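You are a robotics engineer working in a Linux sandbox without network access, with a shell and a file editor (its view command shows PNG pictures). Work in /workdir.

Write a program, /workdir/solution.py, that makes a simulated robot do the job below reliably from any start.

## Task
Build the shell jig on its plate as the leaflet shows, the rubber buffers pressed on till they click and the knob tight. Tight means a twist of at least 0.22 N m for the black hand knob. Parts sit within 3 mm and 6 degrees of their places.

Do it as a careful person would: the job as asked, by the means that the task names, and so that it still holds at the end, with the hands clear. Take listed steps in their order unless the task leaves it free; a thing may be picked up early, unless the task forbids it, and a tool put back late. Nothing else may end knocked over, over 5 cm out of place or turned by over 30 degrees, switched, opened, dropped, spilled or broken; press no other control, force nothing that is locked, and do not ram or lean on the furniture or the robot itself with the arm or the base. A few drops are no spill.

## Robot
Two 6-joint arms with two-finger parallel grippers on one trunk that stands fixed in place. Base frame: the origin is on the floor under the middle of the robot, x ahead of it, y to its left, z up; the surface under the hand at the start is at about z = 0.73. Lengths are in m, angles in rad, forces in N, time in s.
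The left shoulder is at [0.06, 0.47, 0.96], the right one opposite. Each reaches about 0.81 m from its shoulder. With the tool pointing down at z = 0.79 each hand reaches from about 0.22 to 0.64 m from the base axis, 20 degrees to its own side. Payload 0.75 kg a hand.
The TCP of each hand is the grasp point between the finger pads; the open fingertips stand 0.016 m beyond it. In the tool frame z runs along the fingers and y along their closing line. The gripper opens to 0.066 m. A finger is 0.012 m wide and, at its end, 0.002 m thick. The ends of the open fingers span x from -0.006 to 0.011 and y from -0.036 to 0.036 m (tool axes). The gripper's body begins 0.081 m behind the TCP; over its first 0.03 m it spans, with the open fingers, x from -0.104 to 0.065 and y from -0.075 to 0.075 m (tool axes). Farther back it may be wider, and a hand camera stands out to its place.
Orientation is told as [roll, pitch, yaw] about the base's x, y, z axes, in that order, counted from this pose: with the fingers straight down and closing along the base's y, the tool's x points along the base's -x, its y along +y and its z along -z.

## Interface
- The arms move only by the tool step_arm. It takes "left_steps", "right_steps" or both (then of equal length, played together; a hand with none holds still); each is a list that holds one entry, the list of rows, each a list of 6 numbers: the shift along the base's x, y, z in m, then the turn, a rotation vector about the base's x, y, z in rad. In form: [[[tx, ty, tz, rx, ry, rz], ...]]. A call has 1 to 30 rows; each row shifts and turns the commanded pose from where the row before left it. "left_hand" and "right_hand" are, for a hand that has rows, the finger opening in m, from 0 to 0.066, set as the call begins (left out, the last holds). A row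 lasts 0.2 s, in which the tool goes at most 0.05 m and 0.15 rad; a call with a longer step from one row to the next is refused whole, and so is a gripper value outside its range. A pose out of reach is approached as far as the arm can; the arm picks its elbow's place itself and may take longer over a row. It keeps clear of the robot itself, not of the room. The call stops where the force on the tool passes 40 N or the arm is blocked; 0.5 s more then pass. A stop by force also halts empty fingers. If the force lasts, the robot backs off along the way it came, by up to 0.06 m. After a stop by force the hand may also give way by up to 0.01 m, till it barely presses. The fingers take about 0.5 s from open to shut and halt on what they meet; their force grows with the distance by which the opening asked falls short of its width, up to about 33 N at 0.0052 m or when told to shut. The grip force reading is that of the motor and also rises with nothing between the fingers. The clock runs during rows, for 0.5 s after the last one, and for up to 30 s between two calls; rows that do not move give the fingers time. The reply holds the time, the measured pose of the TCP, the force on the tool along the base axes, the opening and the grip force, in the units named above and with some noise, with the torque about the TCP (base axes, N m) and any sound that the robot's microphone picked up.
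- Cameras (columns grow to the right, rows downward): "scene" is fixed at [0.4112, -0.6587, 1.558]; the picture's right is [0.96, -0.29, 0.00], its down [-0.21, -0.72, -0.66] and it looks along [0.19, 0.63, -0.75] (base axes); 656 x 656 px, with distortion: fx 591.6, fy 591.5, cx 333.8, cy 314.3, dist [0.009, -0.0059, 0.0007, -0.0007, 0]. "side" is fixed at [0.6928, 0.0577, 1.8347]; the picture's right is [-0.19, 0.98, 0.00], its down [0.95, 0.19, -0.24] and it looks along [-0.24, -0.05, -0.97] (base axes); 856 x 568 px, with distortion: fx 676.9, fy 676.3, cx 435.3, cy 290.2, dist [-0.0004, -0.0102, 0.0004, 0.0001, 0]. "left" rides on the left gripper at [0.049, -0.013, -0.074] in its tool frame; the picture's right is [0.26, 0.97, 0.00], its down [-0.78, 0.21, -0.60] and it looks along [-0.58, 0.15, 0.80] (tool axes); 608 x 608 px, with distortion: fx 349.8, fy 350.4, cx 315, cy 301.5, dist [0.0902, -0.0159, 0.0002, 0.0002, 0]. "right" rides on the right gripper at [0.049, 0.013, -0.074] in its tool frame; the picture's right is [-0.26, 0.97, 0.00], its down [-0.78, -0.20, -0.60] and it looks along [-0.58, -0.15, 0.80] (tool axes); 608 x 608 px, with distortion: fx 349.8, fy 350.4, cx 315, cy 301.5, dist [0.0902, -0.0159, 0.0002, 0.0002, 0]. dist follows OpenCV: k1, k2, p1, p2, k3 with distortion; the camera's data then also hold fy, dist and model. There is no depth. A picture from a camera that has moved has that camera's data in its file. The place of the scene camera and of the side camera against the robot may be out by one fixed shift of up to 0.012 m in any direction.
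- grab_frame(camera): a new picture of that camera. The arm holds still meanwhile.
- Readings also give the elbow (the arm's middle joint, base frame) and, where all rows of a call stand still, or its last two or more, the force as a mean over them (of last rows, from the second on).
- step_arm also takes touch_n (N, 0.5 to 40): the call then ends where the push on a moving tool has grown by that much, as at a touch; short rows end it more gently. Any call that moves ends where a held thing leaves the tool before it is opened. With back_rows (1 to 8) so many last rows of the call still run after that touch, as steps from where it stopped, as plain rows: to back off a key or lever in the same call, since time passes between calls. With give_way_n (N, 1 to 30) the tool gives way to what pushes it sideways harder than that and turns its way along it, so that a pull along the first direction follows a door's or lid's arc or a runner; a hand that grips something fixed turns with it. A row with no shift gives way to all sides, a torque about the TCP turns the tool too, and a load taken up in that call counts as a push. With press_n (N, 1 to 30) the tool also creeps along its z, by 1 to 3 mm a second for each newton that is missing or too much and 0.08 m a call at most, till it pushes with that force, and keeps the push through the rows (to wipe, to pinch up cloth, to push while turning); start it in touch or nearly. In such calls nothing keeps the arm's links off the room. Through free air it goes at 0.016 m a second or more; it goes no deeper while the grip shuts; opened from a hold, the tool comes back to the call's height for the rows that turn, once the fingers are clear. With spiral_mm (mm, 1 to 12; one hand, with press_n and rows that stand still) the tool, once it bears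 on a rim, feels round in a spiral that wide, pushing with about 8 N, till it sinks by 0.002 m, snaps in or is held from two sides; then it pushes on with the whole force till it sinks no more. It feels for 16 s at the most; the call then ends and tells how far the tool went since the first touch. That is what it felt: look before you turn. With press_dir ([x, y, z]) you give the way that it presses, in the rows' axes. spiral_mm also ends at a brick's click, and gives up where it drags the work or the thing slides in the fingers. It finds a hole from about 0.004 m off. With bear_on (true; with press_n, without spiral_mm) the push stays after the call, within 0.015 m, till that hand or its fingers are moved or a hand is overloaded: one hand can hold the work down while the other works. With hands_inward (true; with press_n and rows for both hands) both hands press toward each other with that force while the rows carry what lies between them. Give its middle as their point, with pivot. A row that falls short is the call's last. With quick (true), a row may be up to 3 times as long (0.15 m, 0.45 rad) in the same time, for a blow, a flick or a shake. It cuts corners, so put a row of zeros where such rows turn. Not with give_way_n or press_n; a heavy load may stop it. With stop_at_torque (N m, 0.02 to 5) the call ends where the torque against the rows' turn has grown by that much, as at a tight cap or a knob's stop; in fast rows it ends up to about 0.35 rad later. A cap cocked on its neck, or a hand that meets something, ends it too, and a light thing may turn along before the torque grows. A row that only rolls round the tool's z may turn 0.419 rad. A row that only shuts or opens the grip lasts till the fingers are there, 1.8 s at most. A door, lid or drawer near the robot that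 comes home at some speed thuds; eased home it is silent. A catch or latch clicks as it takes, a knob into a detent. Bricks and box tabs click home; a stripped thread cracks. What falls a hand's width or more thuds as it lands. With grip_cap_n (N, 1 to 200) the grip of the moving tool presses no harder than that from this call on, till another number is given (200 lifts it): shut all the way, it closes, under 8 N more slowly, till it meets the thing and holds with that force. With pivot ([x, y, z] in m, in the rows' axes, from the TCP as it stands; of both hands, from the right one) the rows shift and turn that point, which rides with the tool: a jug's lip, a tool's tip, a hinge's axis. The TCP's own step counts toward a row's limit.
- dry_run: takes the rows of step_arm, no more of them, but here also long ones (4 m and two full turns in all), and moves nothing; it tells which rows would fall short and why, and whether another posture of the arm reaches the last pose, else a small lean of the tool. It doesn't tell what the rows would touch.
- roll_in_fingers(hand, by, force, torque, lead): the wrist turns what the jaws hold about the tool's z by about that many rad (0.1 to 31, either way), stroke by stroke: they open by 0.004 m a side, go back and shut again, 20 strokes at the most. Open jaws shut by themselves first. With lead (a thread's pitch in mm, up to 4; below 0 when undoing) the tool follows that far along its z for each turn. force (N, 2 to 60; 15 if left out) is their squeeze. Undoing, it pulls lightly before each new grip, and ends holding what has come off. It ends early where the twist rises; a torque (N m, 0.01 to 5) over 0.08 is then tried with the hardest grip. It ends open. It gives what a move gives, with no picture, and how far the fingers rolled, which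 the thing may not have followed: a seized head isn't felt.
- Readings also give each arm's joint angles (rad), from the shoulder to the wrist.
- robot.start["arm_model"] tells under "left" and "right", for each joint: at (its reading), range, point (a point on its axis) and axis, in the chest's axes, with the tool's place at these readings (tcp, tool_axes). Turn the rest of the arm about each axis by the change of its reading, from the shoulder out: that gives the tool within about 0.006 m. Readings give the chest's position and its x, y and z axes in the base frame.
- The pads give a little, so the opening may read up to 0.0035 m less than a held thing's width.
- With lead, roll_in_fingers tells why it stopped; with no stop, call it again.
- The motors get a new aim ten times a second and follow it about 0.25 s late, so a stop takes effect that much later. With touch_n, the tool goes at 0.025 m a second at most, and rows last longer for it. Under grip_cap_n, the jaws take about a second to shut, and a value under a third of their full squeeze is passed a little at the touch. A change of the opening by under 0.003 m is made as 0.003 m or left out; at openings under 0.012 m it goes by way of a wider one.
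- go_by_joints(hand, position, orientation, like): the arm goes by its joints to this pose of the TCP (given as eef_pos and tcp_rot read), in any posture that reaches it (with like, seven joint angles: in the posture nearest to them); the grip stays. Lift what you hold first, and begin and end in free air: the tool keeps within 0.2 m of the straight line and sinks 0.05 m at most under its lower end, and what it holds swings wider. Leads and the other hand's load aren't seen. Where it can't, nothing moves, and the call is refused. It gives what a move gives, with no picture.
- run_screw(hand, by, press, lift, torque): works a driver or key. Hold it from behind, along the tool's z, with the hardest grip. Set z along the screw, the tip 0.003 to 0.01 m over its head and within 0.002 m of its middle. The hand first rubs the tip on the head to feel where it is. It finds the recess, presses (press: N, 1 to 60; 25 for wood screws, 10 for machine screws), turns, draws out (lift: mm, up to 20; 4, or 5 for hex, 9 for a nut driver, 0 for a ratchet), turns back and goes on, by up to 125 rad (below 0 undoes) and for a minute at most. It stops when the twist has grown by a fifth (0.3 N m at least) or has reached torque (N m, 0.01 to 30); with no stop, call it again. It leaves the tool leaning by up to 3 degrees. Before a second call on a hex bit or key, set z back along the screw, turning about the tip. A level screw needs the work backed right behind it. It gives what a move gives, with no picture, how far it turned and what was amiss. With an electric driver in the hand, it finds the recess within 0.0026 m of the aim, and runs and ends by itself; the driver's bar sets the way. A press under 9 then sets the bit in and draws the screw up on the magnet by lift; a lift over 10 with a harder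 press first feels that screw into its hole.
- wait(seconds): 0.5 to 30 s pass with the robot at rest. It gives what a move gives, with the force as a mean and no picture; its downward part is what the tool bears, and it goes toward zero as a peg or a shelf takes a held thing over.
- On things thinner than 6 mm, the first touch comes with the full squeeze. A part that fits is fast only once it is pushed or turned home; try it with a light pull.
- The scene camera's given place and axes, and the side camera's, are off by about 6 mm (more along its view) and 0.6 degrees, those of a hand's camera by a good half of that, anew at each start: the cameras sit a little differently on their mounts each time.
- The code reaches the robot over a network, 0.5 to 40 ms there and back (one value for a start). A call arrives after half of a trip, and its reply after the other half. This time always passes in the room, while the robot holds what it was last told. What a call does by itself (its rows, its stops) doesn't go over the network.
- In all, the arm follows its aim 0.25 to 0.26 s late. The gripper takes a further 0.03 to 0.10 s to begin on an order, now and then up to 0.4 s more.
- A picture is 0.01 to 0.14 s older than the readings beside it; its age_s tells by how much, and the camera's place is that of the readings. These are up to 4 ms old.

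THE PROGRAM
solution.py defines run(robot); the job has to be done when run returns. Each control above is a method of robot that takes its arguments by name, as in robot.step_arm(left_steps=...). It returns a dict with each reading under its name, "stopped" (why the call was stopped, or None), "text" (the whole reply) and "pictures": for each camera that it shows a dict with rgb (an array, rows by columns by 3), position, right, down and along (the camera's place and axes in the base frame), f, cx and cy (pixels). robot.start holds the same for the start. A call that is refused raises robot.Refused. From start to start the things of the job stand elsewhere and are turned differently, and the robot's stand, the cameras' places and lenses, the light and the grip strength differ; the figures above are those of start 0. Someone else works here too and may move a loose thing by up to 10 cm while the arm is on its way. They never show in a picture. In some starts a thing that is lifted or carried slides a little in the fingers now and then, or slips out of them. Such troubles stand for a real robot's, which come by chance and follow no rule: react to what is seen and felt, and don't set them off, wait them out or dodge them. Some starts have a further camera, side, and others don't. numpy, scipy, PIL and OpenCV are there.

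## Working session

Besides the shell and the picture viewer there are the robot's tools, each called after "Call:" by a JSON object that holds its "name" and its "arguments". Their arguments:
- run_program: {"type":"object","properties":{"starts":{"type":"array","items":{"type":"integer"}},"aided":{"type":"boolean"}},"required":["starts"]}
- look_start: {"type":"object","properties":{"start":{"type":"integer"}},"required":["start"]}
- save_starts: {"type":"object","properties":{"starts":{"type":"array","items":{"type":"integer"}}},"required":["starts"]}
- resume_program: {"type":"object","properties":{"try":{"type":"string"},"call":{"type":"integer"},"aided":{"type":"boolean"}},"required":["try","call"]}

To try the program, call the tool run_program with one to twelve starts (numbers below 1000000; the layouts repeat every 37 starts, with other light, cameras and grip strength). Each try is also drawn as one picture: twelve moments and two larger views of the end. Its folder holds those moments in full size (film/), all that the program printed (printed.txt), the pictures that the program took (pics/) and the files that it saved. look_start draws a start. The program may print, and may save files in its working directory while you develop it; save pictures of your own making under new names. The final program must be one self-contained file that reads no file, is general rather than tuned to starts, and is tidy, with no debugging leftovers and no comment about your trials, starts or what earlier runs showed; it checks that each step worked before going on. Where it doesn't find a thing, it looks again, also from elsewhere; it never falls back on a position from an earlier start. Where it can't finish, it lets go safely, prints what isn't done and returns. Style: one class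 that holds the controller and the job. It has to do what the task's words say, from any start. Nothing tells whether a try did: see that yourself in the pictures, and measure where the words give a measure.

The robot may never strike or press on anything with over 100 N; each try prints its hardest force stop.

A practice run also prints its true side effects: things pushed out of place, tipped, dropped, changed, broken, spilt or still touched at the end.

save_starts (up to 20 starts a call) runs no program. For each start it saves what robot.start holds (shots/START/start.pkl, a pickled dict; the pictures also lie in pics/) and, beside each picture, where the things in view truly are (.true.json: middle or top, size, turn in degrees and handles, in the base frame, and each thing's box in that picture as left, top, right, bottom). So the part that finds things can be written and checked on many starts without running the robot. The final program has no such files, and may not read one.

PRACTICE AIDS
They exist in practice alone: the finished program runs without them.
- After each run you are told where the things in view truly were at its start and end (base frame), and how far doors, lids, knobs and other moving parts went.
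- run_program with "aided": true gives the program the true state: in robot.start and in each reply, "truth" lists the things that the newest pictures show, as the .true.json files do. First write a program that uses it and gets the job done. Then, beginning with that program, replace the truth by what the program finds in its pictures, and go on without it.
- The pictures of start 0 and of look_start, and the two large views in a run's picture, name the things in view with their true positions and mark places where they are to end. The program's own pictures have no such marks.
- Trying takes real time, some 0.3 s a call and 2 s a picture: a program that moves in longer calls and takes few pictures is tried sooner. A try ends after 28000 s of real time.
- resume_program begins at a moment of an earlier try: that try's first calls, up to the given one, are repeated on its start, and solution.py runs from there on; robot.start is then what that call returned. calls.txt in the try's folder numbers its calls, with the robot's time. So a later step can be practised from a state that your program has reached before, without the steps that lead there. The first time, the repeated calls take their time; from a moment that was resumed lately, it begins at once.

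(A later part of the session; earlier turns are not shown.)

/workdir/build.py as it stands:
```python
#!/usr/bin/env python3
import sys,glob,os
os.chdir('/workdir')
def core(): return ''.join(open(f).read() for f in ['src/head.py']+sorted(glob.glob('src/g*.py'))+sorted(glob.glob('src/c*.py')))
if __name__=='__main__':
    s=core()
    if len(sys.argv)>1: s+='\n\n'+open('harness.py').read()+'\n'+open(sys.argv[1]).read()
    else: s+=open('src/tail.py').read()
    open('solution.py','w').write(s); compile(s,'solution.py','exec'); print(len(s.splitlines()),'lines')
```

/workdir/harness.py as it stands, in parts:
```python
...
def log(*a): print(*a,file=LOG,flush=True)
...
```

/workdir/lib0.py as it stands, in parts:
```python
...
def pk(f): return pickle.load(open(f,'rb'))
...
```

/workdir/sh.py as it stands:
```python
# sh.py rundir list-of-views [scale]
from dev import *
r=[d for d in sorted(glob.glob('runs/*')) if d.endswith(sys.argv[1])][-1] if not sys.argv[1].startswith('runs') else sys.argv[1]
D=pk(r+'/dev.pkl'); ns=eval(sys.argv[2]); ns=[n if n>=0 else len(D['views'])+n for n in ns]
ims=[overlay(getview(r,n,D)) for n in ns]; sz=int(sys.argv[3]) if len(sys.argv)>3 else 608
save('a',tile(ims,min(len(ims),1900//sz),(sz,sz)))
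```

Call:
{"name": "run_program", "arguments": {"starts": [6,5,20,21,2,0], "aided": true}}

```text
start 6: the program ran to its end; ended at 164 s after 54 calls; force stops 0; side effects: jig long1 is still touched; picture: runs/018_start6/film.png
truly, at the start (base frame, m): long rib middle [0.51, 0.418, 0.812], turned 0.0 degrees; long rib middle [0.51, 0.375, 0.812], turned 0.0 degrees; low cross rib middle [0.51, 0.332, 0.8], turned 0.0 degrees; tall cross rib middle [0.51, 0.289, 0.809], turned 0.0 degrees; low cross rib middle [0.51, 0.246, 0.8], turned 0.0 degrees; stop post middle [0.35, -0.166, 0.762], turned -108.0 degrees; heel pin middle [0.627, -0.369, 0.761], turned -58.0 degrees; brass sleeve middle [0.373, 0.034, 0.751], turned 18.0 degrees; clamp strap middle [0.482, -0.349, 0.748], turned -155.0 degrees; rubber buffer middle [0.362, -0.104, 0.75], turned 44.0 degrees; rubber buffer middle [0.344, -0.304, 0.75], turned -160.0 degrees; rubber buffer middle [0.559, -0.374, 0.75], turned -30.0 degrees; rubber buffer middle [0.386, -0.225, 0.75], turned 58.0 degrees; rubber buffer middle [0.386, -0.37, 0.75], turned 172.0 degrees; rubber buffer middle [0.441, -0.225, 0.75], turned 58.0 degrees; black hand knob middle [0.49, -0.271, 0.754], turned -91.0 degrees
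truly, at the end (base frame, m): long rib middle [0.51, 0.418, 0.812], turned 0.0 degrees; long rib middle [0.54, 0.028, 0.827], turned -92.0 degrees; low cross rib middle [0.51, 0.332, 0.8], turned 0.0 degrees; tall cross rib middle [0.51, 0.289, 0.809], turned 0.0 degrees; low cross rib middle [0.51, 0.246, 0.8], turned 0.0 degrees; stop post middle [0.35, -0.166, 0.762], turned -108.0 degrees; heel pin middle [0.627, -0.369, 0.761], turned -58.0 degrees; brass sleeve middle [0.373, 0.034, 0.751], turned 18.0 degrees; clamp strap middle [0.482, -0.349, 0.748], turned -155.0 degrees; rubber buffer middle [0.362, -0.104, 0.75], turned 44.0 degrees; rubber buffer middle [0.344, -0.304, 0.75], turned -160.0 degrees; rubber buffer middle [0.559, -0.374, 0.75], turned -30.0 degrees; rubber buffer middle [0.386, -0.225, 0.75], turned 58.0 degrees; rubber buffer middle [0.386, -0.37, 0.75], turned 172.0 degrees; rubber buffer middle [0.441, -0.225, 0.75], turned 58.0 degrees; black hand knob middle [0.49, -0.271, 0.754], turned -91.0 degrees
EXC RuntimeError('the left hand does not come to its place')
real 290 s, of it robot 211 s, calls 54, pictures 16, sim 164 s

start 5: the program ran to its end; ended at 457 s after 172 calls; force stops 1, the hardest at 40 N; side effects: jig cross1 is still touched; picture: runs/018_start5/film.png
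truly, at the start (base frame, m): long rib middle [0.46, 0.418, 0.812], turned 0.0 degrees; long rib middle [0.46, 0.375, 0.812], turned 0.0 degrees; low cross rib middle [0.46, 0.332, 0.8], turned 0.0 degrees; tall cross rib middle [0.46, 0.289, 0.809], turned 0.0 degrees; low cross rib middle [0.46, 0.246, 0.8], turned 0.0 degrees; stop post middle [0.596, -0.112, 0.762], turned 95.0 degrees; heel pin middle [0.497, -0.305, 0.761], turned 165.0 degrees; brass sleeve middle [0.321, -0.137, 0.751], turned -10.0 degrees; clamp strap middle [0.317, -0.292, 0.748], turned 95.0 degrees; rubber buffer middle [0.407, -0.243, 0.75], turned 136.0 degrees; rubber buffer middle [0.582, -0.2, 0.75], turned -130.0 degrees; rubber buffer middle [0.369, -0.373, 0.75], turned 175.0 degrees; rubber buffer middle [0.492, -0.258, 0.75], turned 6.0 degrees; rubber buffer middle [0.332, -0.186, 0.75], turned -103.0 degrees; rubber buffer middle [0.494, -0.371, 0.75], turned 124.0 degrees; black hand knob middle [0.458, -0.215, 0.754], turned 87.0 degrees
truly, at the end (base frame, m): long rib middle [0.446, 0.029, 0.818], turned 90.0 degrees; long rib middle [0.493, 0.031, 0.818], turned 90.0 degrees; low cross rib middle [0.47, 0.092, 0.816], turned 2.0 degrees; tall cross rib middle [0.469, 0.03, 0.825], turned -177.0 degrees; low cross rib middle [0.47, -0.032, 0.815], turned 2.0 degrees; stop post middle [0.596, -0.112, 0.762], turned 95.0 degrees; heel pin middle [0.497, -0.305, 0.761], turned 165.0 degrees; brass sleeve middle [0.321, -0.137, 0.751], turned -10.0 degrees; clamp strap middle [0.317, -0.292, 0.748], turned 95.0 degrees; rubber buffer middle [0.407, -0.243, 0.75], turned 137.0 degrees; rubber buffer middle [0.582, -0.2, 0.75], turned -130.0 degrees; rubber buffer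 middle [0.413, 0.027, 0.861], turned -5.0 degrees; rubber buffer middle [0.492, -0.258, 0.75], turned 6.0 degrees; rubber buffer middle [0.332, -0.186, 0.75], turned -102.0 degrees; rubber buffer middle [0.494, -0.371, 0.75], turned 124.0 degrees; black hand knob middle [0.458, -0.215, 0.754], turned 87.0 degrees
EXC RuntimeError('the right arm was stopped: stopped in row 6 (right hand): the force on the tool passed its limit at 40 N (the readings are from after the stop); the commanded pose is now the measured one')
real 801 s, of it robot 660 s, calls 172, pictures 32, sim 457 s

start 20: the program ran to its end; ended at 498 s after 189 calls; force stops 1, the hardest at 40 N; side effects: jig cross1 is still touched; picture: runs/018_start20/film.png
truly, at the start (base frame, m): long rib middle [0.41, 0.418, 0.812], turned 0.0 degrees; long rib middle [0.41, 0.375, 0.812], turned 0.0 degrees; low cross rib middle [0.41, 0.332, 0.8], turned 0.0 degrees; tall cross rib middle [0.41, 0.289, 0.809], turned 0.0 degrees; low cross rib middle [0.41, 0.246, 0.8], turned 0.0 degrees; stop post middle [0.483, -0.36, 0.762], turned 102.0 degrees; heel pin middle [0.497, -0.24, 0.761], turned 116.0 degrees; brass sleeve middle [0.488, -0.276, 0.751], turned -53.0 degrees; clamp strap middle [0.28, -0.273, 0.748], turned -90.0 degrees; rubber buffer middle [0.548, 0.061, 0.75], turned 127.0 degrees; rubber buffer middle [0.427, -0.276, 0.75], turned 26.0 degrees; rubber buffer middle [0.312, -0.361, 0.75], turned 175.0 degrees; rubber buffer middle [0.494, -0.314, 0.75], turned -77.0 degrees; rubber buffer middle [0.28, -0.21, 0.75], turned 17.0 degrees; rubber buffer middle [0.36, -0.368, 0.75], turned -67.0 degrees; black hand knob middle [0.282, -0.022, 0.754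], turned -62.0 degrees
truly, at the end (base frame, m): long rib middle [0.395, 0.029, 0.819], turned 90.0 degrees; long rib middle [0.443, 0.03, 0.818], turned 90.0 degrees; low cross rib middle [0.419, 0.091, 0.817], turned 2.0 degrees; tall cross rib middle [0.419, 0.029, 0.825], turned 3.0 degrees; low cross rib middle [0.42, -0.033, 0.816], turned -178.0 degrees; stop post middle [0.483, -0.36, 0.762], turned 102.0 degrees; heel pin middle [0.497, -0.24, 0.761], turned 116.0 degrees; brass sleeve middle [0.488, -0.276, 0.751], turned -53.0 degrees; clamp strap middle [0.28, -0.274, 0.748], turned -90.0 degrees; rubber buffer middle [0.548, 0.061, 0.75], turned 127.0 degrees; rubber buffer middle [0.427, -0.276, 0.75], turned 26.0 degrees; rubber buffer middle [0.312, -0.361, 0.75], turned 175.0 degrees; rubber buffer middle [0.494, -0.314, 0.75], turned -77.0 degrees; rubber buffer middle [0.363, 0.027, 0.861], turned 170.0 degrees; rubber buffer middle [0.36, -0.368, 0.75], turned -67.0 degrees; black hand knob middle [0.282, -0.022, 0.754], turned -62.0 degrees
EXC RuntimeError('the right arm was stopped: stopped in row 5 (right hand): the force on the tool passed its limit at 40 N (the readings are from after the stop); the commanded pose is now the measured one')
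real 959 s, of it robot 800 s, calls 189, pictures 36, sim 498 s

start 21: the program ran to its end; ended at 106 s after 32 calls; force stops 0; side effects: none; picture: runs/018_start21/film.png
truly, at the start (base frame, m): long rib middle [0.51, 0.418, 0.812], turned 0.0 degrees; long rib middle [0.51, 0.375, 0.812], turned 0.0 degrees; low cross rib middle [0.51, 0.332, 0.8], turned 0.0 degrees; tall cross rib middle [0.51, 0.289, 0.809], turned 0.0 degrees; low cross rib middle [0.51, 0.246, 0.8], turned 0.0 degrees; stop post middle [0.453, -0.292, 0.762], turned 158.0 degrees; heel pin middle [0.56, -0.343, 0.761], turned -39.0 degrees; brass sleeve middle [0.596, -0.217, 0.751], turned 166.0 degrees; clamp strap middle [0.387, -0.2, 0.748], turned 97.0 degrees; rubber buffer middle [0.342, -0.101, 0.75], turned 22.0 degrees; rubber buffer middle [0.486, -0.352, 0.75], turned -122.0 degrees; rubber buffer middle [0.401, -0.331, 0.75], turned -167.0 degrees; rubber buffer middle [0.352, -0.279, 0.75], turned 123.0 degrees; rubber buffer middle [0.634, -0.37, 0.75], turned 85.0 degrees; rubber buffer middle [0.442, -0.367, 0.75], turned -40.0 degrees; black hand knob middle [0.387, -0.126, 0.754], turned -1.0 degrees
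truly, at the end (base frame, m): long rib middle [0.51, 0.418, 0.812], turned 0.0 degrees; long rib middle [0.51, 0.375, 0.812], turned 0.0 degrees; low cross rib middle [0.51, 0.332, 0.8], turned 0.0 degrees; tall cross rib middle [0.51, 0.289, 0.809], turned 0.0 degrees; low cross rib middle [0.51, 0.246, 0.8], turned 0.0 degrees; stop post middle [0.453, -0.292, 0.762], turned 158.0 degrees; heel pin middle [0.56, -0.343, 0.761], turned -39.0 degrees; brass sleeve middle [0.596, -0.217, 0.751], turned 166.0 degrees; clamp strap middle [0.387, -0.2, 0.748], turned 97.0 degrees; rubber buffer middle [0.342, -0.101, 0.75], turned 22.0 degrees; rubber buffer middle [0.486, -0.352, 0.75], turned -122.0 degrees; rubber buffer middle [0.401, -0.331, 0.75], turned -167.0 degrees; rubber buffer middle [0.352, -0.279, 0.75], turned 123.0 degrees; rubber buffer middle [0.634, -0.37, 0.75], turned 85.0 degrees; rubber buffer middle [0.442, -0.367, 0.75], turned -40.0 degrees; black hand knob middle [0.387, -0.126, 0.754], turned -1.0 degrees
EXC RuntimeError('the left arm was stopped: stopped in row 6 (left hand): the held thing left the tool; the commanded pose is now the measured one')
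real 187 s, of it robot 106 s, calls 32, pictures 12, sim 106 s

start 2: the program ran to its end; ended at 513 s after 196 calls; force stops 1, the hardest at 45 N; side effects: jig pad0 is still touched; jig cross1 is still touched; picture: runs/018_start2/film.png
truly, at the start (base frame, m): long rib middle [0.51, 0.468, 0.812], turned 0.0 degrees; long rib middle [0.51, 0.425, 0.812], turned 0.0 degrees; low cross rib middle [0.51, 0.382, 0.8], turned 0.0 degrees; tall cross rib middle [0.51, 0.339, 0.809], turned 0.0 degrees; low cross rib middle [0.51, 0.296, 0.8], turned 0.0 degrees; stop post middle [0.642, -0.335, 0.75], turned -169.0 degrees; heel pin middle [0.398, -0.13, 0.761], turned 144.0 degrees; brass sleeve middle [0.382, -0.003, 0.751], turned -132.0 degrees; clamp strap middle [0.375, -0.288, 0.748], turned 98.0 degrees; rubber buffer middle [0.452, -0.168, 0.75], turned -112.0 degrees; rubber buffer middle [0.654, 0.081, 0.75], turned -112.0 degrees; rubber buffer middle [0.524, -0.211, 0.75], turned 12.0 degrees; rubber buffer middle [0.347, -0.057, 0.75], turned 13.0 degrees; rubber buffer middle [0.383, -0.096, 0.75], turned -91.0 degrees; rubber buffer middle [0.582, -0.228, 0.75], turned 45.0 degrees; black hand knob middle [0.531, -0.299, 0.754], turned 18.0 degrees
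truly, at the end (base frame, m): long rib middle [0.496, 0.08, 0.817], turned -90.0 degrees; long rib middle [0.544, 0.08, 0.817], turned 90.0 degrees; low cross rib middle [0.52, 0.142, 0.815], turned 0.0 degrees; tall cross rib middle [0.519, 0.08, 0.824], turned 1.0 degrees; low cross rib middle [0.52, 0.018, 0.815], turned 0.0 degrees; stop post middle [0.642, -0.335, 0.75], turned -169.0 degrees; heel pin middle [0.398, -0.13, 0.761], turned 144.0 degrees; brass sleeve middle [0.382, -0.003, 0.751], turned -132.0 degrees; clamp strap middle [0.375, -0.288, 0.748], turned 98.0 degrees; rubber buffer middle [0.463, 0.079, 0.861], turned -38.0 degrees; rubber buffer middle [0.654, 0.081, 0.75], turned -112.0 degrees; rubber buffer middle [0.524, -0.211, 0.75], turned 12.0 degrees; rubber buffer middle [0.347, -0.057, 0.75], turned 12.0 degrees; rubber buffer middle [0.383, -0.096, 0.75], turned -91.0 degrees; rubber buffer middle [0.582, -0.228, 0.75], turned 45.0 degrees; black hand knob middle [0.531, -0.299, 0.754], turned 18.0 degrees
EXC RuntimeError('the right arm was stopped: stopped in row 6 (right hand): the force on the tool passed its limit at 45 N (the readings are from after the stop); the commanded pose is now the measured one')
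real 963 s, of it robot 813 s, calls 196, pictures 36, sim 514 s

start 0: the program ran to its end; ended at 418 s after 156 calls; force stops 0; side effects: none; picture: runs/018_start0/film.png
truly, at the start (base frame, m): long rib middle [0.51, 0.418, 0.812], turned 0.0 degrees; long rib middle [0.51, 0.375, 0.812], turned 0.0 degrees; low cross rib middle [0.51, 0.332, 0.8], turned 0.0 degrees; tall cross rib middle [0.51, 0.289, 0.809], turned 0.0 degrees; low cross rib middle [0.51, 0.246, 0.8], turned 0.0 degrees; stop post middle [0.359, -0.191, 0.762], turned -9.0 degrees; heel pin middle [0.369, -0.122, 0.761], turned -128.0 degrees; brass sleeve middle [0.445, -0.306, 0.751], turned 33.0 degrees; clamp strap middle [0.369, -0.005, 0.748], turned 98.0 degrees; rubber buffer middle [0.521, -0.393, 0.74], turned 179.0 degrees; rubber buffer middle [0.356, -0.341, 0.75], turned -5.0 degrees; rubber buffer middle [0.401, -0.386, 0.74], turned 180.0 degrees; rubber buffer middle [0.554, -0.294, 0.75], turned 164.0 degrees; rubber buffer middle [0.4, -0.274, 0.75], turned 18.0 degrees; rubber buffer middle [0.596, -0.304, 0.752], turned -67.0 degrees; black hand knob middle [0.571, -0.218, 0.754], turned 136.0 degrees
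truly, at the end (base frame, m): long rib middle [0.496, 0.03, 0.817], turned -90.0 degrees; long rib middle [0.544, 0.03, 0.817], turned -90.0 degrees; low cross rib middle [0.52, 0.093, 0.815], turned 0.0 degrees; tall cross rib middle [0.52, 0.03, 0.825], turned 0.0 degrees; low cross rib middle [0.52, -0.031, 0.815], turned 0.0 degrees; stop post middle [0.359, -0.191, 0.762], turned -9.0 degrees; heel pin middle [0.369, -0.122, 0.761], turned -128.0 degrees; brass sleeve middle [0.445, -0.306, 0.751], turned 33.0 degrees; clamp strap middle [0.369, -0.005, 0.748], turned 98.0 degrees; rubber buffer middle [0.463, -0.459, 0.74], turned 88.0 degrees; rubber buffer middle [0.356, -0.341, 0.75], turned -5.0 degrees; rubber buffer middle [0.401, -0.386, 0.74], turned 180.0 degrees; rubber buffer middle [0.554, -0.294, 0.75], turned 164.0 degrees; rubber buffer middle [0.4, -0.274, 0.75], turned 18.0 degrees; rubber buffer middle [0.595, -0.304, 0.75], turned -68.0 degrees; black hand knob middle [0.571, -0.218, 0.754], turned 136.0 degrees
EXC RuntimeError('the buffer is no longer where it was')
real 716 s, of it robot 585 s, calls 156, pictures 34, sim 418 s
```

```bash
cd /workdir; cut -c1-200 runs/018_start5/log.txt | tail -42; echo; cut -c1-200 runs/018_start2/log.txt | tail -16;  echo; cut -c1-200 runs/018_start20/log.txt | tail -16
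```

```text
[153 702s] look right im 30 score 0.76 corr [-0.1 0.2 0.7 0.1 0.3 0.0]
[153 703s]   follow True [0.0 0.1 0.3 0.3 -0.1 0.1] buffer [-99.6 -403.6 8.5] tilt 0 TRUE [-101.0 -403.0 8.0] tilt 0
[154 705s]   arrive 1 to [-2.5 1.0 3.7 -0.8 -0.1 -0.6]
[155 706s]   arrive 1 to [5.3 2.1 3.5 -0.6 0.3 -0.9]
[157 715s] picked buffer gap 0.0163
[161 738s] look right im 31 score 0.68 corr [7.2 1.4 5.2 -0.2 -2.3 -0.1]
[161 739s]   held 0.71 grip [-2.2 13.3 -1.1 -1.0 -0.4 1.9] buffer [-56.4 -1.3 144.5] tilt 1 TRUE [-56.0 -1.0 147.0] tilt 1
[163 748s]   arrive 2 to [-1.3 -2.1 2.3 0.3 0.4 0.8]
[164 755s]   lower to 5.0 True calls 0 off [2.0 0.2 2.1 -0.8 -0.5 -1.3]
[166 764s]     push 2.5 moved [-1.2 -1.5 6.1 0.2 -0.0 -0.3] F [-0.3, 1.4, 11.4] gap 0.0187
   SOUND 167 heard: snap
[167 770s]     push 5 moved [-0.2 3.7 1.9 -0.2 -0.1 -1.0] F [-1.1, -2.3, 13.2] gap 0.0187
[167 770s]   lower to -1.0 True calls 3 off [4.1 0.3 7.5 -0.8 -0.7 0.2]
[168 777s]     push 4 moved [-1.6 -0.8 6.2 0.0 0.2 -0.1] F [3.9, 7.6, 14.6] gap 0.0187
[169 783s]     push 8 moved [2.7 4.2 -1.7 0.1 -0.1 -0.1] F [5.6, 9.4, 25.2] gap 0.0187
[170 790s]     push 12 moved [5.2 7.7 -3.4 -0.3 -0.4 -1.0] F [6.9, 10.8, 29.8] gap 0.0187
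[171 797s]     push 16 moved [16.6 34.4 -26.8 -3.5 -2.0 -8.3] F [7.4, 11.1, 34.1] gap 0.0177
   STOPPED 172 stopped in row 6 (right hand): the force on the tool passed its limit at 40 N (the readings are from after the stop); the commanded pose is now the measured one
Traceback (most recent call last):
  File "solution.py", line 1684, in run
    try: main(b)
         ~~~~^^^
  File "solution.py", line 1694, in main
    b.fill(pl); b.checkpoint('p%d'%n)
    ~~~~~~^^^^
  File "solution.py", line 1577, in fill
    pressed = self.press(arm, PAD)
  File "solution.py", line 1432, in press
    self.push(arm, apply(self.hand(arm), point), force, 4)
    ~~~~~~~~~^^^^^^^^^^^^^^^^^^^^^^^^^^^^^^^^^^^^^^^^^^^^^
  File "solution.py", line 1656, in push
    T=s.hand(arm); super().push(arm,point,force,*a); s.p('    push',force,'moved',mm(twist_between(s.hand(arm),T)),'F',s.reading[arm.side+'_contact_force'],'gap',arm.gap)
                   ~~~~~~~~~~~~^^^^^^^^^^^^^^^^^^^^
  File "solution.py", line 1426, in push
    self.send(arm, [chain(arm.side, slack + lead * k / steps)[0] for k in range(1, steps + 1)], pause=2)
    ~~~~~~~~~^^^^^^^^^^^^^^^^^^^^^^^^^^^^^^^^^^^^^^^^^^^^^^^^^^^^^^^^^^^^^^^^^^^^^^^^^^^^^^^^^^^^^^^^^^^
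  File "solution.py", line 1660, in send
    s.flush(); return super().send(arm,*a,**k)
                      ~~~~~~~~~~~~^^^^^^^^^^^^
  File "solution.py", line 832, in send
    raise RuntimeError('the %s arm was stopped: %s' % (arm.side, self.reading['stopped']))
RuntimeError: the right arm was stopped: stopped in row 6 (right hand): the force on the tool passed its limit at 40 N (the readings are from after the stop); the commanded pose is now the measured on

    pressed = self.press(arm, PAD)
  File "solution.py", line 1432, in press
    self.push(arm, apply(self.hand(arm), point), force, 4)
    ~~~~~~~~~^^^^^^^^^^^^^^^^^^^^^^^^^^^^^^^^^^^^^^^^^^^^^
  File "solution.py", line 1656, in push
    T=s.hand(arm); super().push(arm,point,force,*a); s.p('    push',force,'moved',mm(twist_between(s.hand(arm),T)),'F',s.reading[arm.side+'_contact_force'],'gap',arm.gap)
                   ~~~~~~~~~~~~^^^^^^^^^^^^^^^^^^^^
  File "solution.py", line 1426, in push
    self.send(arm, [chain(arm.side, slack + lead * k / steps)[0] for k in range(1, steps + 1)], pause=2)
    ~~~~~~~~~^^^^^^^^^^^^^^^^^^^^^^^^^^^^^^^^^^^^^^^^^^^^^^^^^^^^^^^^^^^^^^^^^^^^^^^^^^^^^^^^^^^^^^^^^^^
  File "solution.py", line 1660, in send
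    s.flush(); return super().send(arm,*a,**k)
                      ~~~~~~~~~~~~^^^^^^^^^^^^
  File "solution.py", line 832, in send
    raise RuntimeError('the %s arm was stopped: %s' % (arm.side, self.reading['stopped']))
RuntimeError: the right arm was stopped: stopped in row 6 (right hand): the force on the tool passed its limit at 45 N (the readings are from after the stop); the commanded pose is now the measured on

    pressed = self.press(arm, PAD)
  File "solution.py", line 1432, in press
    self.push(arm, apply(self.hand(arm), point), force, 4)
    ~~~~~~~~~^^^^^^^^^^^^^^^^^^^^^^^^^^^^^^^^^^^^^^^^^^^^^
  File "solution.py", line 1656, in push
    T=s.hand(arm); super().push(arm,point,force,*a); s.p('    push',force,'moved',mm(twist_between(s.hand(arm),T)),'F',s.reading[arm.side+'_contact_force'],'gap',arm.gap)
                   ~~~~~~~~~~~~^^^^^^^^^^^^^^^^^^^^
  File "solution.py", line 1426, in push
    self.send(arm, [chain(arm.side, slack + lead * k / steps)[0] for k in range(1, steps + 1)], pause=2)
    ~~~~~~~~~^^^^^^^^^^^^^^^^^^^^^^^^^^^^^^^^^^^^^^^^^^^^^^^^^^^^^^^^^^^^^^^^^^^^^^^^^^^^^^^^^^^^^^^^^^^
  File "solution.py", line 1660, in send
    s.flush(); return super().send(arm,*a,**k)
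                      ~~~~~~~~~~~~^^^^^^^^^^^^
  File "solution.py", line 832, in send
    raise RuntimeError('the %s arm was stopped: %s' % (arm.side, self.reading['stopped']))
RuntimeError: the right arm was stopped: stopped in row 5 (right hand): the force on the tool passed its limit at 40 N (the readings are from after the stop); the commanded pose is now the measured on
```

```bash
cd /workdir && cut -c1-200 runs/018_start6/log.txt | tail -32 | head -18; echo; cut -c1-200 runs/018_start21/log.txt | grep -v '^  File\|^    ' | tail -12; cat runs/018_start21/calls.txt | tail -3 | cut -c1-300; for s in 0 2 5 20; do grep -c . runs/018_start$s/log.txt; grep "sought" runs/018_start$s/log.txt; done
```

```text
[31 174s] PLAN 4s long rib [-10.0 345.0 70.3] tilt 0 
     take left cost 4.8 pad [-28.0 0.0 109.5] rel 30 lean 30 skew 0 cam under open 24 q [-0.29  0.19  2.11  0.42  0.4  -0.62] 
     put  left cost 5.7 pad [-28.0 0.0 109.5] rel 30 lean 30 skew 0 cam under open 24 q [-0.57  0.98  0.69 -0.46  1.25  1.13] at [24.0 0.0 14.7] tilt 0
[35 193s] look left im 14 score 0.65 corr [4.5 -4.4 4.9 -0.4 -0.6 -2.7]
[35 194s]   follow True [0.2 0.4 -0.7 0.2 0.0 -0.0] long rib [-9.8 345.0 70.2] tilt 0 TRUE [-10.0 345.0 70.0] tilt 0
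[36 197s]   arrive 1 to [0.9 1.6 0.1 -1.0 -0.6 -0.0]
[37 199s]   arrive 1 to [0.6 2.2 -0.2 0.9 -0.3 -0.2]
[39 206s] picked long rib gap 0.0115
[42 227s] look left im 15 score 0.73 corr [3.0 -1.2 2.9 -0.9 0.2 -0.4]
[42 228s]   held 0.50 grip [8.7 -2.1 -6.5 9.9 -0.0 5.2] long rib [22.5 3.2 100.4] tilt 1 TRUE [23.0 4.0 88.0] tilt 3
Traceback (most recent call last):
  File "solution.py", line 1684, in run
    try: main(b)
         ~~~~^^^
  File "solution.py", line 1694, in main
    b.fill(pl); b.checkpoint('p%d'%n)
    ~~~~~~^^^^
  File "solution.py", line 1575, in fill

[25 141s] sought; missing []
[25 141s] CHECKPOINT seek
[25 141s] === PLACE 0 long rib [24.0 0.0 14.7]
[25 153s] PLAN 7s long rib [-10.0 345.0 70.3] tilt 0 
[28 170s] look left im 11 score 0.66 corr [3.7 -1.5 1.7 1.3 -1.2 -1.5]
[28 172s]   follow True [-0.3 0.4 1.2 -0.2 -0.0 0.1] long rib [-10.2 345.0 70.4] tilt 0 TRUE [-10.0 345.0 70.0] tilt 0
[29 176s]   arrive 1 to [-0.9 2.6 -0.9 -0.3 0.2 -1.2]
[30 178s]   arrive 1 to [-0.9 0.6 -4.5 0.3 0.5 0.4]
   STOPPED 32 stopped in row 6 (left hand): the held thing left the tool; the commanded pose is now the measured one
[32 187s] picked long rib gap 0.0
Traceback (most recent call last):
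RuntimeError: the left arm was stopped: stopped in row 6 (left hand): the held thing left the tool; the commanded pose is now the measured one
30 102.5 s step_arm
31 104.1 s step_arm
32 106.2 s step_arm
163
[31 150s] sought; missing []
188
[33 181s] sought; missing []
181
[25 123s] sought; missing []
194
[28 150s] sought; missing []
```

```bash
cd /workdir && cat > lg.sh <<'E'
#!/bin/bash
# lg.sh run start [tail n]
grep -v '^  File\|^    [a-z~^]\|^Traceback\|^               ' $(ls -d runs/$1_start$2)/log.txt | cut -c1-${W:-190} | tail -${3:-30}
E
chmod +x lg.sh; ./lg.sh 018 2 22; echo; ./lg.sh 018 20 14; echo; ./lg.sh 018 0 12; grep -h "picked" runs/018_start{0,2,5,20}/log.txt | awk '{printf "%s ", $NF}'
```

```text
[171 809s]   follow True [-0.3 -0.3 1.5 -0.5 -0.8 -0.3] buffer [-67.6 -249.0 8.0] tilt 0 TRUE [-68.0 -248.0 8.0] tilt 0
[172 812s]   arrive 1 to [-1.1 -3.5 3.6 0.0 0.6 1.4]
[173 814s]   arrive 1 to [-0.2 2.2 -4.4 -0.1 -0.4 -0.0]
[175 823s] picked buffer gap 0.0168
[177 833s] look right im 35 score 0.68 corr [-1.6 0.7 -2.3 -0.7 -0.5 -0.3]
[177 834s]   held 0.56 grip [-3.1 -8.3 2.7 -0.4 0.2 0.1] buffer [-54.9 0.1 148.6] tilt 0 TRUE [-55.0 -0.0 149.0] tilt 0
[184 878s]   arrive 7 to [2.9 -3.6 -4.9 0.1 -1.0 2.0]
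[187 898s]     push 1.25 moved [-10.5 -2.6 -0.7 -0.2 -0.9 -0.8] F [-6.0, -11.7, 5.5] gap 0.0168
[188 907s]     push 2.5 moved [-15.1 6.8 4.2 -1.0 -0.1 -5.9] F [-6.8, -11.9, 6.1] gap 0.0183
[188 907s]   lower to 5.0 True calls 3 off [-16.8 -1.4 8.3 -0.9 1.1 -2.9]
[190 921s]     push 2.5 moved [-4.3 -0.2 3.7 -0.1 -0.2 -0.2] F [-6.5, -11.3, 8.5] gap 0.0187
[191 928s]     push 5 moved [-9.6 -0.8 5.5 -0.1 -0.3 -0.3] F [-4.7, -8.4, 13.5] gap 0.0187
[191 928s]   lower to -1.0 False calls 3 off [-27.5 -4.1 17.9 -0.4 1.6 2.4]
[192 935s]     push 4 moved [-7.2 -1.6 3.6 0.1 0.3 0.0] F [4.2, 7.9, 13.4] gap 0.0187
   SOUND 193 heard: snap
[193 941s]     push 8 moved [-7.0 1.2 4.2 -0.1 -1.4 -1.1] F [-5.4, -7.2, 19.7] gap 0.0187
[194 948s]     push 12 moved [0.5 5.9 -6.2 -1.0 -1.2 -3.9] F [0.3, 0.9, 27.8] gap 0.0187
[195 955s]     push 16 moved [7.7 11.9 -12.0 -0.5 -0.4 -1.6] F [-4.1, -7.9, 34.2] gap 0.0187
   STOPPED 196 stopped in row 6 (right hand): the force on the tool passed its limit at 45 N (the readings are from after the stop); the commanded pose is now the measured one
         ~~~~^^^
    T=s.hand(arm); super().push(arm,point,force,*a); s.p('    push',force,'moved',mm(twist_between(s.hand(arm),T)),'F',s.reading[arm.side+'_contact_force'],'gap',arm.gap)
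RuntimeError: the right arm was stopped: stopped in row 6 (right hand): the force on the tool passed its limit at 45 N (the readings are from after the stop); the commanded pose is now the m

[180 886s]   lower to 5.0 True calls 2 off [4.0 1.1 -6.1 -1.8 0.7 0.1]
[182 900s]     push 2.5 moved [-1.7 -1.5 3.2 -0.1 -0.1 -0.2] F [0.4, 1.3, 9.1] gap 0.0187
   SOUND 183 heard: snap
[183 909s]     push 5 moved [1.0 3.6 -2.8 -0.4 -0.5 -1.0] F [2.2, 7.7, 17.7] gap 0.0187
[183 909s]   lower to -1.0 False calls 3 off [8.3 -1.8 -4.1 -1.3 0.9 2.3]
[184 917s]     push 4 moved [1.0 1.5 -1.1 -0.0 0.0 0.0] F [1.6, 4.5, 14.5] gap 0.0187
[185 926s]     push 8 moved [7.7 9.7 -10.4 -0.1 -0.4 -0.5] F [4.3, 7.9, 23.0] gap 0.0187
[186 935s]     push 12 moved [6.9 24.1 -14.4 -2.1 -1.5 -5.3] F [6.9, 10.9, 24.5] gap 0.0185
[187 943s]     push 16 moved [20.8 46.6 -57.1 -4.8 -1.7 -12.9] F [8.1, 15.2, 29.0] gap 0.0158
[188 951s]     push 20 moved [11.1 62.5 -58.2 -11.8 -1.1 -22.8] F [10.1, 20.3, 25.8] gap 0.0135
   STOPPED 189 stopped in row 5 (right hand): the force on the tool passed its limit at 40 N (the readings are from after the stop); the commanded pose is now the measured one
         ~~~~^^^
    T=s.hand(arm); super().push(arm,point,force,*a); s.p('    push',force,'moved',mm(twist_between(s.hand(arm),T)),'F',s.reading[arm.side+'_contact_force'],'gap',arm.gap)
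RuntimeError: the right arm was stopped: stopped in row 5 (right hand): the force on the tool passed its limit at 40 N (the readings are from after the stop); the commanded pose is now the m

[151 682s] === PLACE 5 buffer [-56.0 0.0 94.9]
[153 690s] look right im 32 score 0.78 corr [-0.2 0.2 0.0 -0.7 -0.5 -0.0]
[153 693s] examine True buffer [1.7 -423.6 -2.1] tilt 90 rests True TRUE [1.0 -423.0 -2.0] tilt 86
[153 698s] PLAN 1s buffer [1.7 -423.6 -2.1] tilt 90 
     take right cost 2.2 pad [0.0 0.0 8.5] rel 54 lean 36 skew -0 cam under open 32 q [-0.11  0.82  1.51  0.73  1.08 -2.25] 
     put  right cost 2.7 pad [0.0 0.0 8.5] rel 54 lean 54 skew 0 cam over open 32 q [ 1.1   0.8   1.27 -1.12  0.77 -1.48] at [-55.8 -0.6 110.2] tilt 0
[156 715s] look right im 33 score 0.72 corr [1.9 -3.0 -3.1 -0.1 -0.7 0.4]
[156 716s]   follow False [0.0 0.0 0.0 0.0 0.0 0.0] buffer [1.7 -423.6 -2.1] tilt 90 TRUE [-57.0 -489.0 -2.0] tilt 90
[156 716s] picked buffer gap 0.032
         ~~~~^^^
         ~~~~~~~~~~~~^^^^^^^^^^^
RuntimeError: the buffer is no longer where it was
0.0114 0.0114 0.0116 0.0114 0.0116 0.032 0.0117 0.0117 0.0113 0.0117 0.0113 0.0168 0.0116 0.0116 0.0116 0.0116 0.0112 0.0163 0.0115 0.0115 0.0112 0.0115 0.0112 0.0165 
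```

```bash
cd /workdir && grep -h "held" runs/018_start{0,2,5,20}/log.txt | cut -c1-170; grep -A11 "sought" runs/018_start0/log.txt
```

```text
[42 199s]   held 0.73 grip [-1.5 2.0 -2.4 -0.7 0.1 -0.1] long rib [23.8 -1.7 108.5] tilt 0 TRUE [24.0 -1.0 108.0] tilt 0
[61 281s]   held 0.76 grip [-3.0 1.3 -3.4 -0.3 0.1 -0.2] long rib [-24.0 -3.6 107.8] tilt 0 TRUE [-24.0 -3.0 108.0] tilt 0
[85 379s]   held 0.70 grip [-9.3 -0.3 -1.7 -0.3 0.1 -0.4] tall rib [-1.8 -0.3 235.6] tilt 1 TRUE [-2.0 0.0 235.0] tilt 0
[90 402s]   held 0.71 grip [1.8 1.3 0.2 -0.1 0.0 0.1] tall rib [0.3 -1.1 158.4] tilt 0 TRUE [0.0 -1.0 158.0] tilt 0
[112 508s]   held 0.77 grip [2.2 -2.0 -4.3 0.2 0.1 0.5] low rib [-1.3 -63.9 208.9] tilt 1 TRUE [-1.0 -64.0 209.0] tilt 1
[119 535s]   held 0.75 grip [0.7 -2.6 3.4 -0.1 -0.0 -0.0] low rib [0.3 -61.9 148.2] tilt 0 TRUE [1.0 -62.0 149.0] tilt 0
[136 614s]   held 0.68 grip [4.8 -0.5 -3.0 -0.8 0.0 -0.2] low rib [0.9 60.9 207.9] tilt 0 TRUE [1.0 61.0 208.0] tilt 0
[141 635s]   held 0.69 grip [-1.1 0.7 0.5 0.0 0.0 -0.0] low rib [0.6 62.2 147.4] tilt 0 TRUE [1.0 63.0 147.0] tilt 0
[43 227s]   held 0.74 grip [1.2 -3.7 0.2 0.1 0.1 -1.3] long rib [23.4 1.1 107.9] tilt 0 TRUE [23.0 1.0 108.0] tilt 0
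[75 354s]   held 0.78 grip [-0.6 29.5 -2.3 -0.4 -0.0 2.0] long rib [-25.2 1.0 105.1] tilt 2 TRUE [-25.0 1.0 105.0] tilt 2
[97 450s]   held 0.70 grip [-3.1 -8.0 1.4 -0.7 0.1 -0.3] tall rib [0.6 0.5 233.6] tilt 1 TRUE [0.0 1.0 234.0] tilt 1
[104 477s]   held 0.68 grip [-0.4 1.1 -2.5 0.0 0.1 -0.0] tall rib [0.5 -0.1 155.7] tilt 0 TRUE [0.0 -0.0 156.0] tilt 0
[122 561s]   held 0.78 grip [10.3 0.5 6.8 0.9 0.1 1.1] low rib [1.3 -62.3 211.6] tilt 1 TRUE [1.0 -62.0 212.0] tilt 1
[127 580s]   held 0.74 grip [-0.9 -1.8 -0.0 -0.0 0.0 0.0] low rib [-0.3 -62.8 147.3] tilt 0 TRUE [0.0 -63.0 148.0] tilt 0
[146 664s]   held 0.70 grip [-11.7 -8.9 1.5 -1.2 0.2 -0.1] low rib [2.3 61.1 208.8] tilt 1 TRUE [2.0 61.0 210.0] tilt 1
[152 689s]   held 0.73 grip [4.5 0.7 -0.1 0.0 -0.0 -0.1] low rib [1.7 63.1 148.9] tilt 0 TRUE [1.0 63.0 150.0] tilt 0
[177 834s]   held 0.56 grip [-3.1 -8.3 2.7 -0.4 0.2 0.1] buffer [-54.9 0.1 148.6] tilt 0 TRUE [-55.0 -0.0 149.0] tilt 0
[36 193s]   held 0.75 grip [-8.4 -0.3 -0.8 0.6 0.0 0.4] long rib [22.5 -3.9 107.9] tilt 1 TRUE [22.0 -4.0 108.0] tilt 0
[56 278s]   held 0.77 grip [1.6 2.4 0.0 0.4 0.1 0.3] long rib [-25.7 -3.3 109.1] tilt 0 TRUE [-26.0 -3.0 109.0] tilt 0
[75 365s]   held 0.61 grip [0.0 1.5 -2.4 -0.1 0.2 0.4] tall rib [-1.9 -2.6 234.8] tilt 0 TRUE [-2.0 -2.0 235.0] tilt 0
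[82 393s]   held 0.58 grip [0.7 -5.2 1.6 -0.2 0.0 0.1] tall rib [1.6 -0.5 157.6] tilt 1 TRUE [2.0 0.0 158.0] tilt 1
[101 479s]   held 0.75 grip [3.9 -2.2 4.1 -0.4 0.1 -0.1] low rib [-2.0 -64.5 206.6] tilt 0 TRUE [-2.0 -64.0 207.0] tilt 0
[109 503s]   held 0.70 grip [-0.9 -2.6 -0.7 -0.1 0.0 0.1] low rib [0.6 -62.8 146.8] tilt 0 TRUE [-0.0 -62.0 148.0] tilt 0
[129 596s]   held 0.67 grip [-0.3 -5.1 2.0 -0.1 0.1 0.3] low rib [0.2 60.9 206.9] tilt 1 TRUE [-0.0 61.0 207.0] tilt 1
[138 621s]   held 0.64 grip [0.4 0.5 -0.9 0.0 0.1 0.4] low rib [0.7 62.4 147.2] tilt 1 TRUE [-0.0 62.0 148.0] tilt 0
[161 739s]   held 0.71 grip [-2.2 13.3 -1.1 -1.0 -0.4 1.9] buffer [-56.4 -1.3 144.5] tilt 1 TRUE [-56.0 -1.0 147.0] tilt 1
[39 221s]   held 0.79 grip [-2.5 -1.1 1.5 -0.1 0.0 -0.3] long rib [23.5 -2.5 107.7] tilt 0 TRUE [23.0 -2.0 107.0] tilt 0
[48 251s]   held 0.80 grip [-14.4 -24.3 -3.3 -0.1 0.0 0.2] long rib [23.2 -2.6 106.7] tilt 1 TRUE [23.0 -2.0 107.0] tilt 1
[68 341s]   held 0.79 grip [-6.8 1.1 0.7 0.1 0.0 -0.1] long rib [-26.7 -1.8 105.7] tilt 0 TRUE [-27.0 -2.0 105.0] tilt 0
[88 430s]   held 0.71 grip [4.0 0.1 1.6 -0.1 0.1 0.2] tall rib [-1.4 -1.8 233.2] tilt 0 TRUE [-2.0 -2.0 234.0] tilt 0
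[96 459s]   held 0.70 grip [-1.7 -4.8 -1.1 -0.1 0.0 0.0] tall rib [0.1 1.9 156.5] tilt 0 TRUE [-1.0 2.0 157.0] tilt 0
[116 563s]   held 0.70 grip [1.5 -63.8 -3.1 0.1 0.2 1.5] low rib [-1.9 -64.3 202.2] tilt 3 TRUE [-2.0 -63.0 202.0] tilt 4
[122 588s]   held 0.68 grip [0.5 -12.5 1.5 -0.0 -0.1 -0.1] low rib [-0.2 -62.0 146.8] tilt 0 TRUE [0.0 -61.0 148.0] tilt 1
[145 699s]   held 0.75 grip [7.5 -2.4 1.7 0.2 0.1 0.5] low rib [-0.8 61.8 206.5] tilt 0 TRUE [-1.0 62.0 207.0] tilt 0
[149 718s]   held 0.68 grip [-1.6 3.4 -1.8 -0.1 0.0 0.1] low rib [-0.3 62.0 146.9] tilt 0 TRUE [0.0 62.0 148.0] tilt 0
[174 850s]   held 0.67 grip [-1.7 -2.0 -0.7 -0.2 -0.5 0.5] buffer [-54.6 -0.2 147.0] tilt 0 TRUE [-54.0 0.0 147.0] tilt 0
[31 150s] sought; missing []
      buffer [1.0 -424.2 -2.1] tilt 90 0.71
      knob [50.9 -247.6 11.9] tilt 0 0.60
      buffer [34.0 -324.4 8.5] tilt 0 0.73
      buffer [76.2 -335.0 8.5] tilt 0 0.69
      buffer [-161.2 -371.5 8.5] tilt 0 0.80
      buffer [-117.2 -416.5 -2.1] tilt 90 0.61
      buffer [-117.2 -304.3 8.5] tilt 0 0.79
      sleeve [-74.7 -336.7 8.8] tilt 0 0.71
      post [-159.2 -221.5 20.0] tilt 0 0.81
      pin [-151.1 -152.4 18.8] tilt 0 0.71
      strap [-150.7 -35.5 5.7] tilt 0 0.76
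```

```bash
cd /workdir && python3 sh.py 018_start6 '[15]' 608 && python3 - <<'E'
from dev import *
D=pk('runs/018_start6/dev.pkl')
for n,(name,k,r) in enumerate(D['log']):
    if n>=36 and n<48: print(n+1,name,len(k.get('left_steps',[[]])[0]),r['time_s'],r['left_finger_gap'],r['left_gripper_force'],r['left_eef_pos'],r['left_contact_force'])
print(D['log'][40][2]['text'])
E
```

```text
37 step_arm 7 123.6 0.0239 0.1 [0.482, 0.3782, 0.8697] [-8.8, 2.0, 2.8]
38 step_arm 4 125.1 0.0115 33.0 [0.4835, 0.3782, 0.87] [-4.0, 1.4, 2.8]
39 step_arm 7 127.0 0.0115 32.9 [0.4842, 0.3791, 0.9014] [0.9, -0.4, -10.3]
40 step_arm 30 134.2 0.0115 33.0 [0.5105, 0.0818, 1.0415] [-17.1, 11.3, -9.1]
41 step_arm 9 136.5 0.0115 33.2 [0.5439, 0.059, 0.9104] [-13.7, 9.6, -1.4]Traceback (most recent call last):
  File "<stdin>", line 4, in <module>
KeyError: 'time_s'
```

View /workdir/v/a.png

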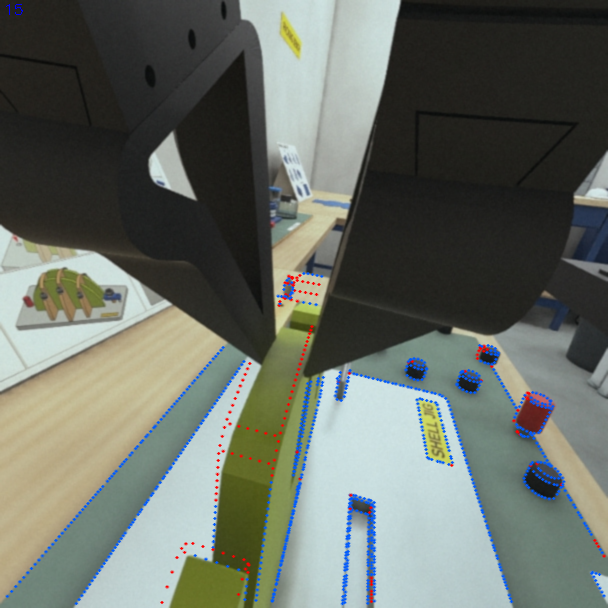

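```bash
cd /workdir && grep -l "left the tool" runs/*/log.txt runs/*/printed.txt 2>/dev/null; python3 - <<'E'
from dev import *
for d in sorted(glob.glob('runs/01[4-8]*')):
    try: D=pk(d+'/dev.pkl')
    except Exception as e: continue
    L=D['log']
    for n,(name,k,r) in enumerate(L):
        if r.get('stopped') and 'left the tool' in r['stopped']:
            print(d,n+1,r['stopped'][:30])
            for name,k,r in L[n-3:n+1]:
                if 'time_s' in r: print('    ',len(k.get('left_steps',[[]])[0]),r['time_s'],r['left_finger_gap'],r['left_eef_pos'], [l for l in r['text'].split('\n') if 'heard' in l])
E
```

```text
runs/015_start20/log.txt
runs/018_start21/log.txt
runs/018_start21/printed.txt
runs/015_start20 165 stopped in row 20 (left hand):
     2 260.3 0.0243 [0.4146, 0.3327, 0.853] []
     4 261.8 0.0112 [0.4146, 0.3328, 0.853] []
     8 263.9 0.0112 [0.4157, 0.3319, 0.8829] []
     25 269.4 0.0 [0.4328, 0.1244, 1.0049] []
runs/018_start21 32 stopped in row 6 (left hand): 
     6 100.8 0.0242 [0.4807, 0.3781, 0.8909] []
     6 102.5 0.0242 [0.491, 0.3786, 0.8759] []
     4 104.1 0.0115 [0.4917, 0.3787, 0.8765] []
     7 106.2 0.0 [0.4946, 0.3779, 0.9096] []
```

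```bash
cd /workdir && ls runs/015_start20/ runs/015_start20/film | head -60 | tr '\n' ' '; tail -12 runs/015_start20/log.txt | cut -c1-160
```

```text
runs/015_start20/: calls.txt ck_cal.pkl ck_rib1.pkl ck_rib2.pkl ck_rib3.pkl dev.pkl film film.png im000.png im001.png im002.png im003.png im004.png im005.png im006.png im007.png im008.png im009.png im010.png im011.png im012.png im013.png im014.png im015.png im016.png im017.png im018.png im019.png im020.png im021.png im022.png im023.png im024.png im025.png im026.png im027.png im028.png im029.png im030.png im031.png im032.png im033.png im034.png im035.png im036.png im037.png im038.png im039.png im040.png im041.png im042.png im043.png im044.png log.txt pics printed.txt solution.py  runs/015_start20/film: [164 463s] gap 0.0112 33.1
   STOPPED 165 stopped in row 20 (left hand): the held thing left the tool; the commanded pose is now the measured one
Traceback (most recent call last):
  File "solution.py", line 1419, in run
    try: main(b)
         ~~~~^^^
  File "solution.py", line 1439, in main
    b.travel(L,shifted(target,EZ*(entries[0]+0.01))@inverse(L.grip)); b.doubt_grip(L)
    ~~~~~~~~^^^^^^^^^^^^^^^^^^^^^^^^^^^^^^^^^^^^^^^^^^^^^^^^^^^^^^^^
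  File "solution.py", line 940, in travel
    raise RuntimeError('the %s arm was stopped on its way' % arm.side)
RuntimeError: the left arm was stopped on its way
```

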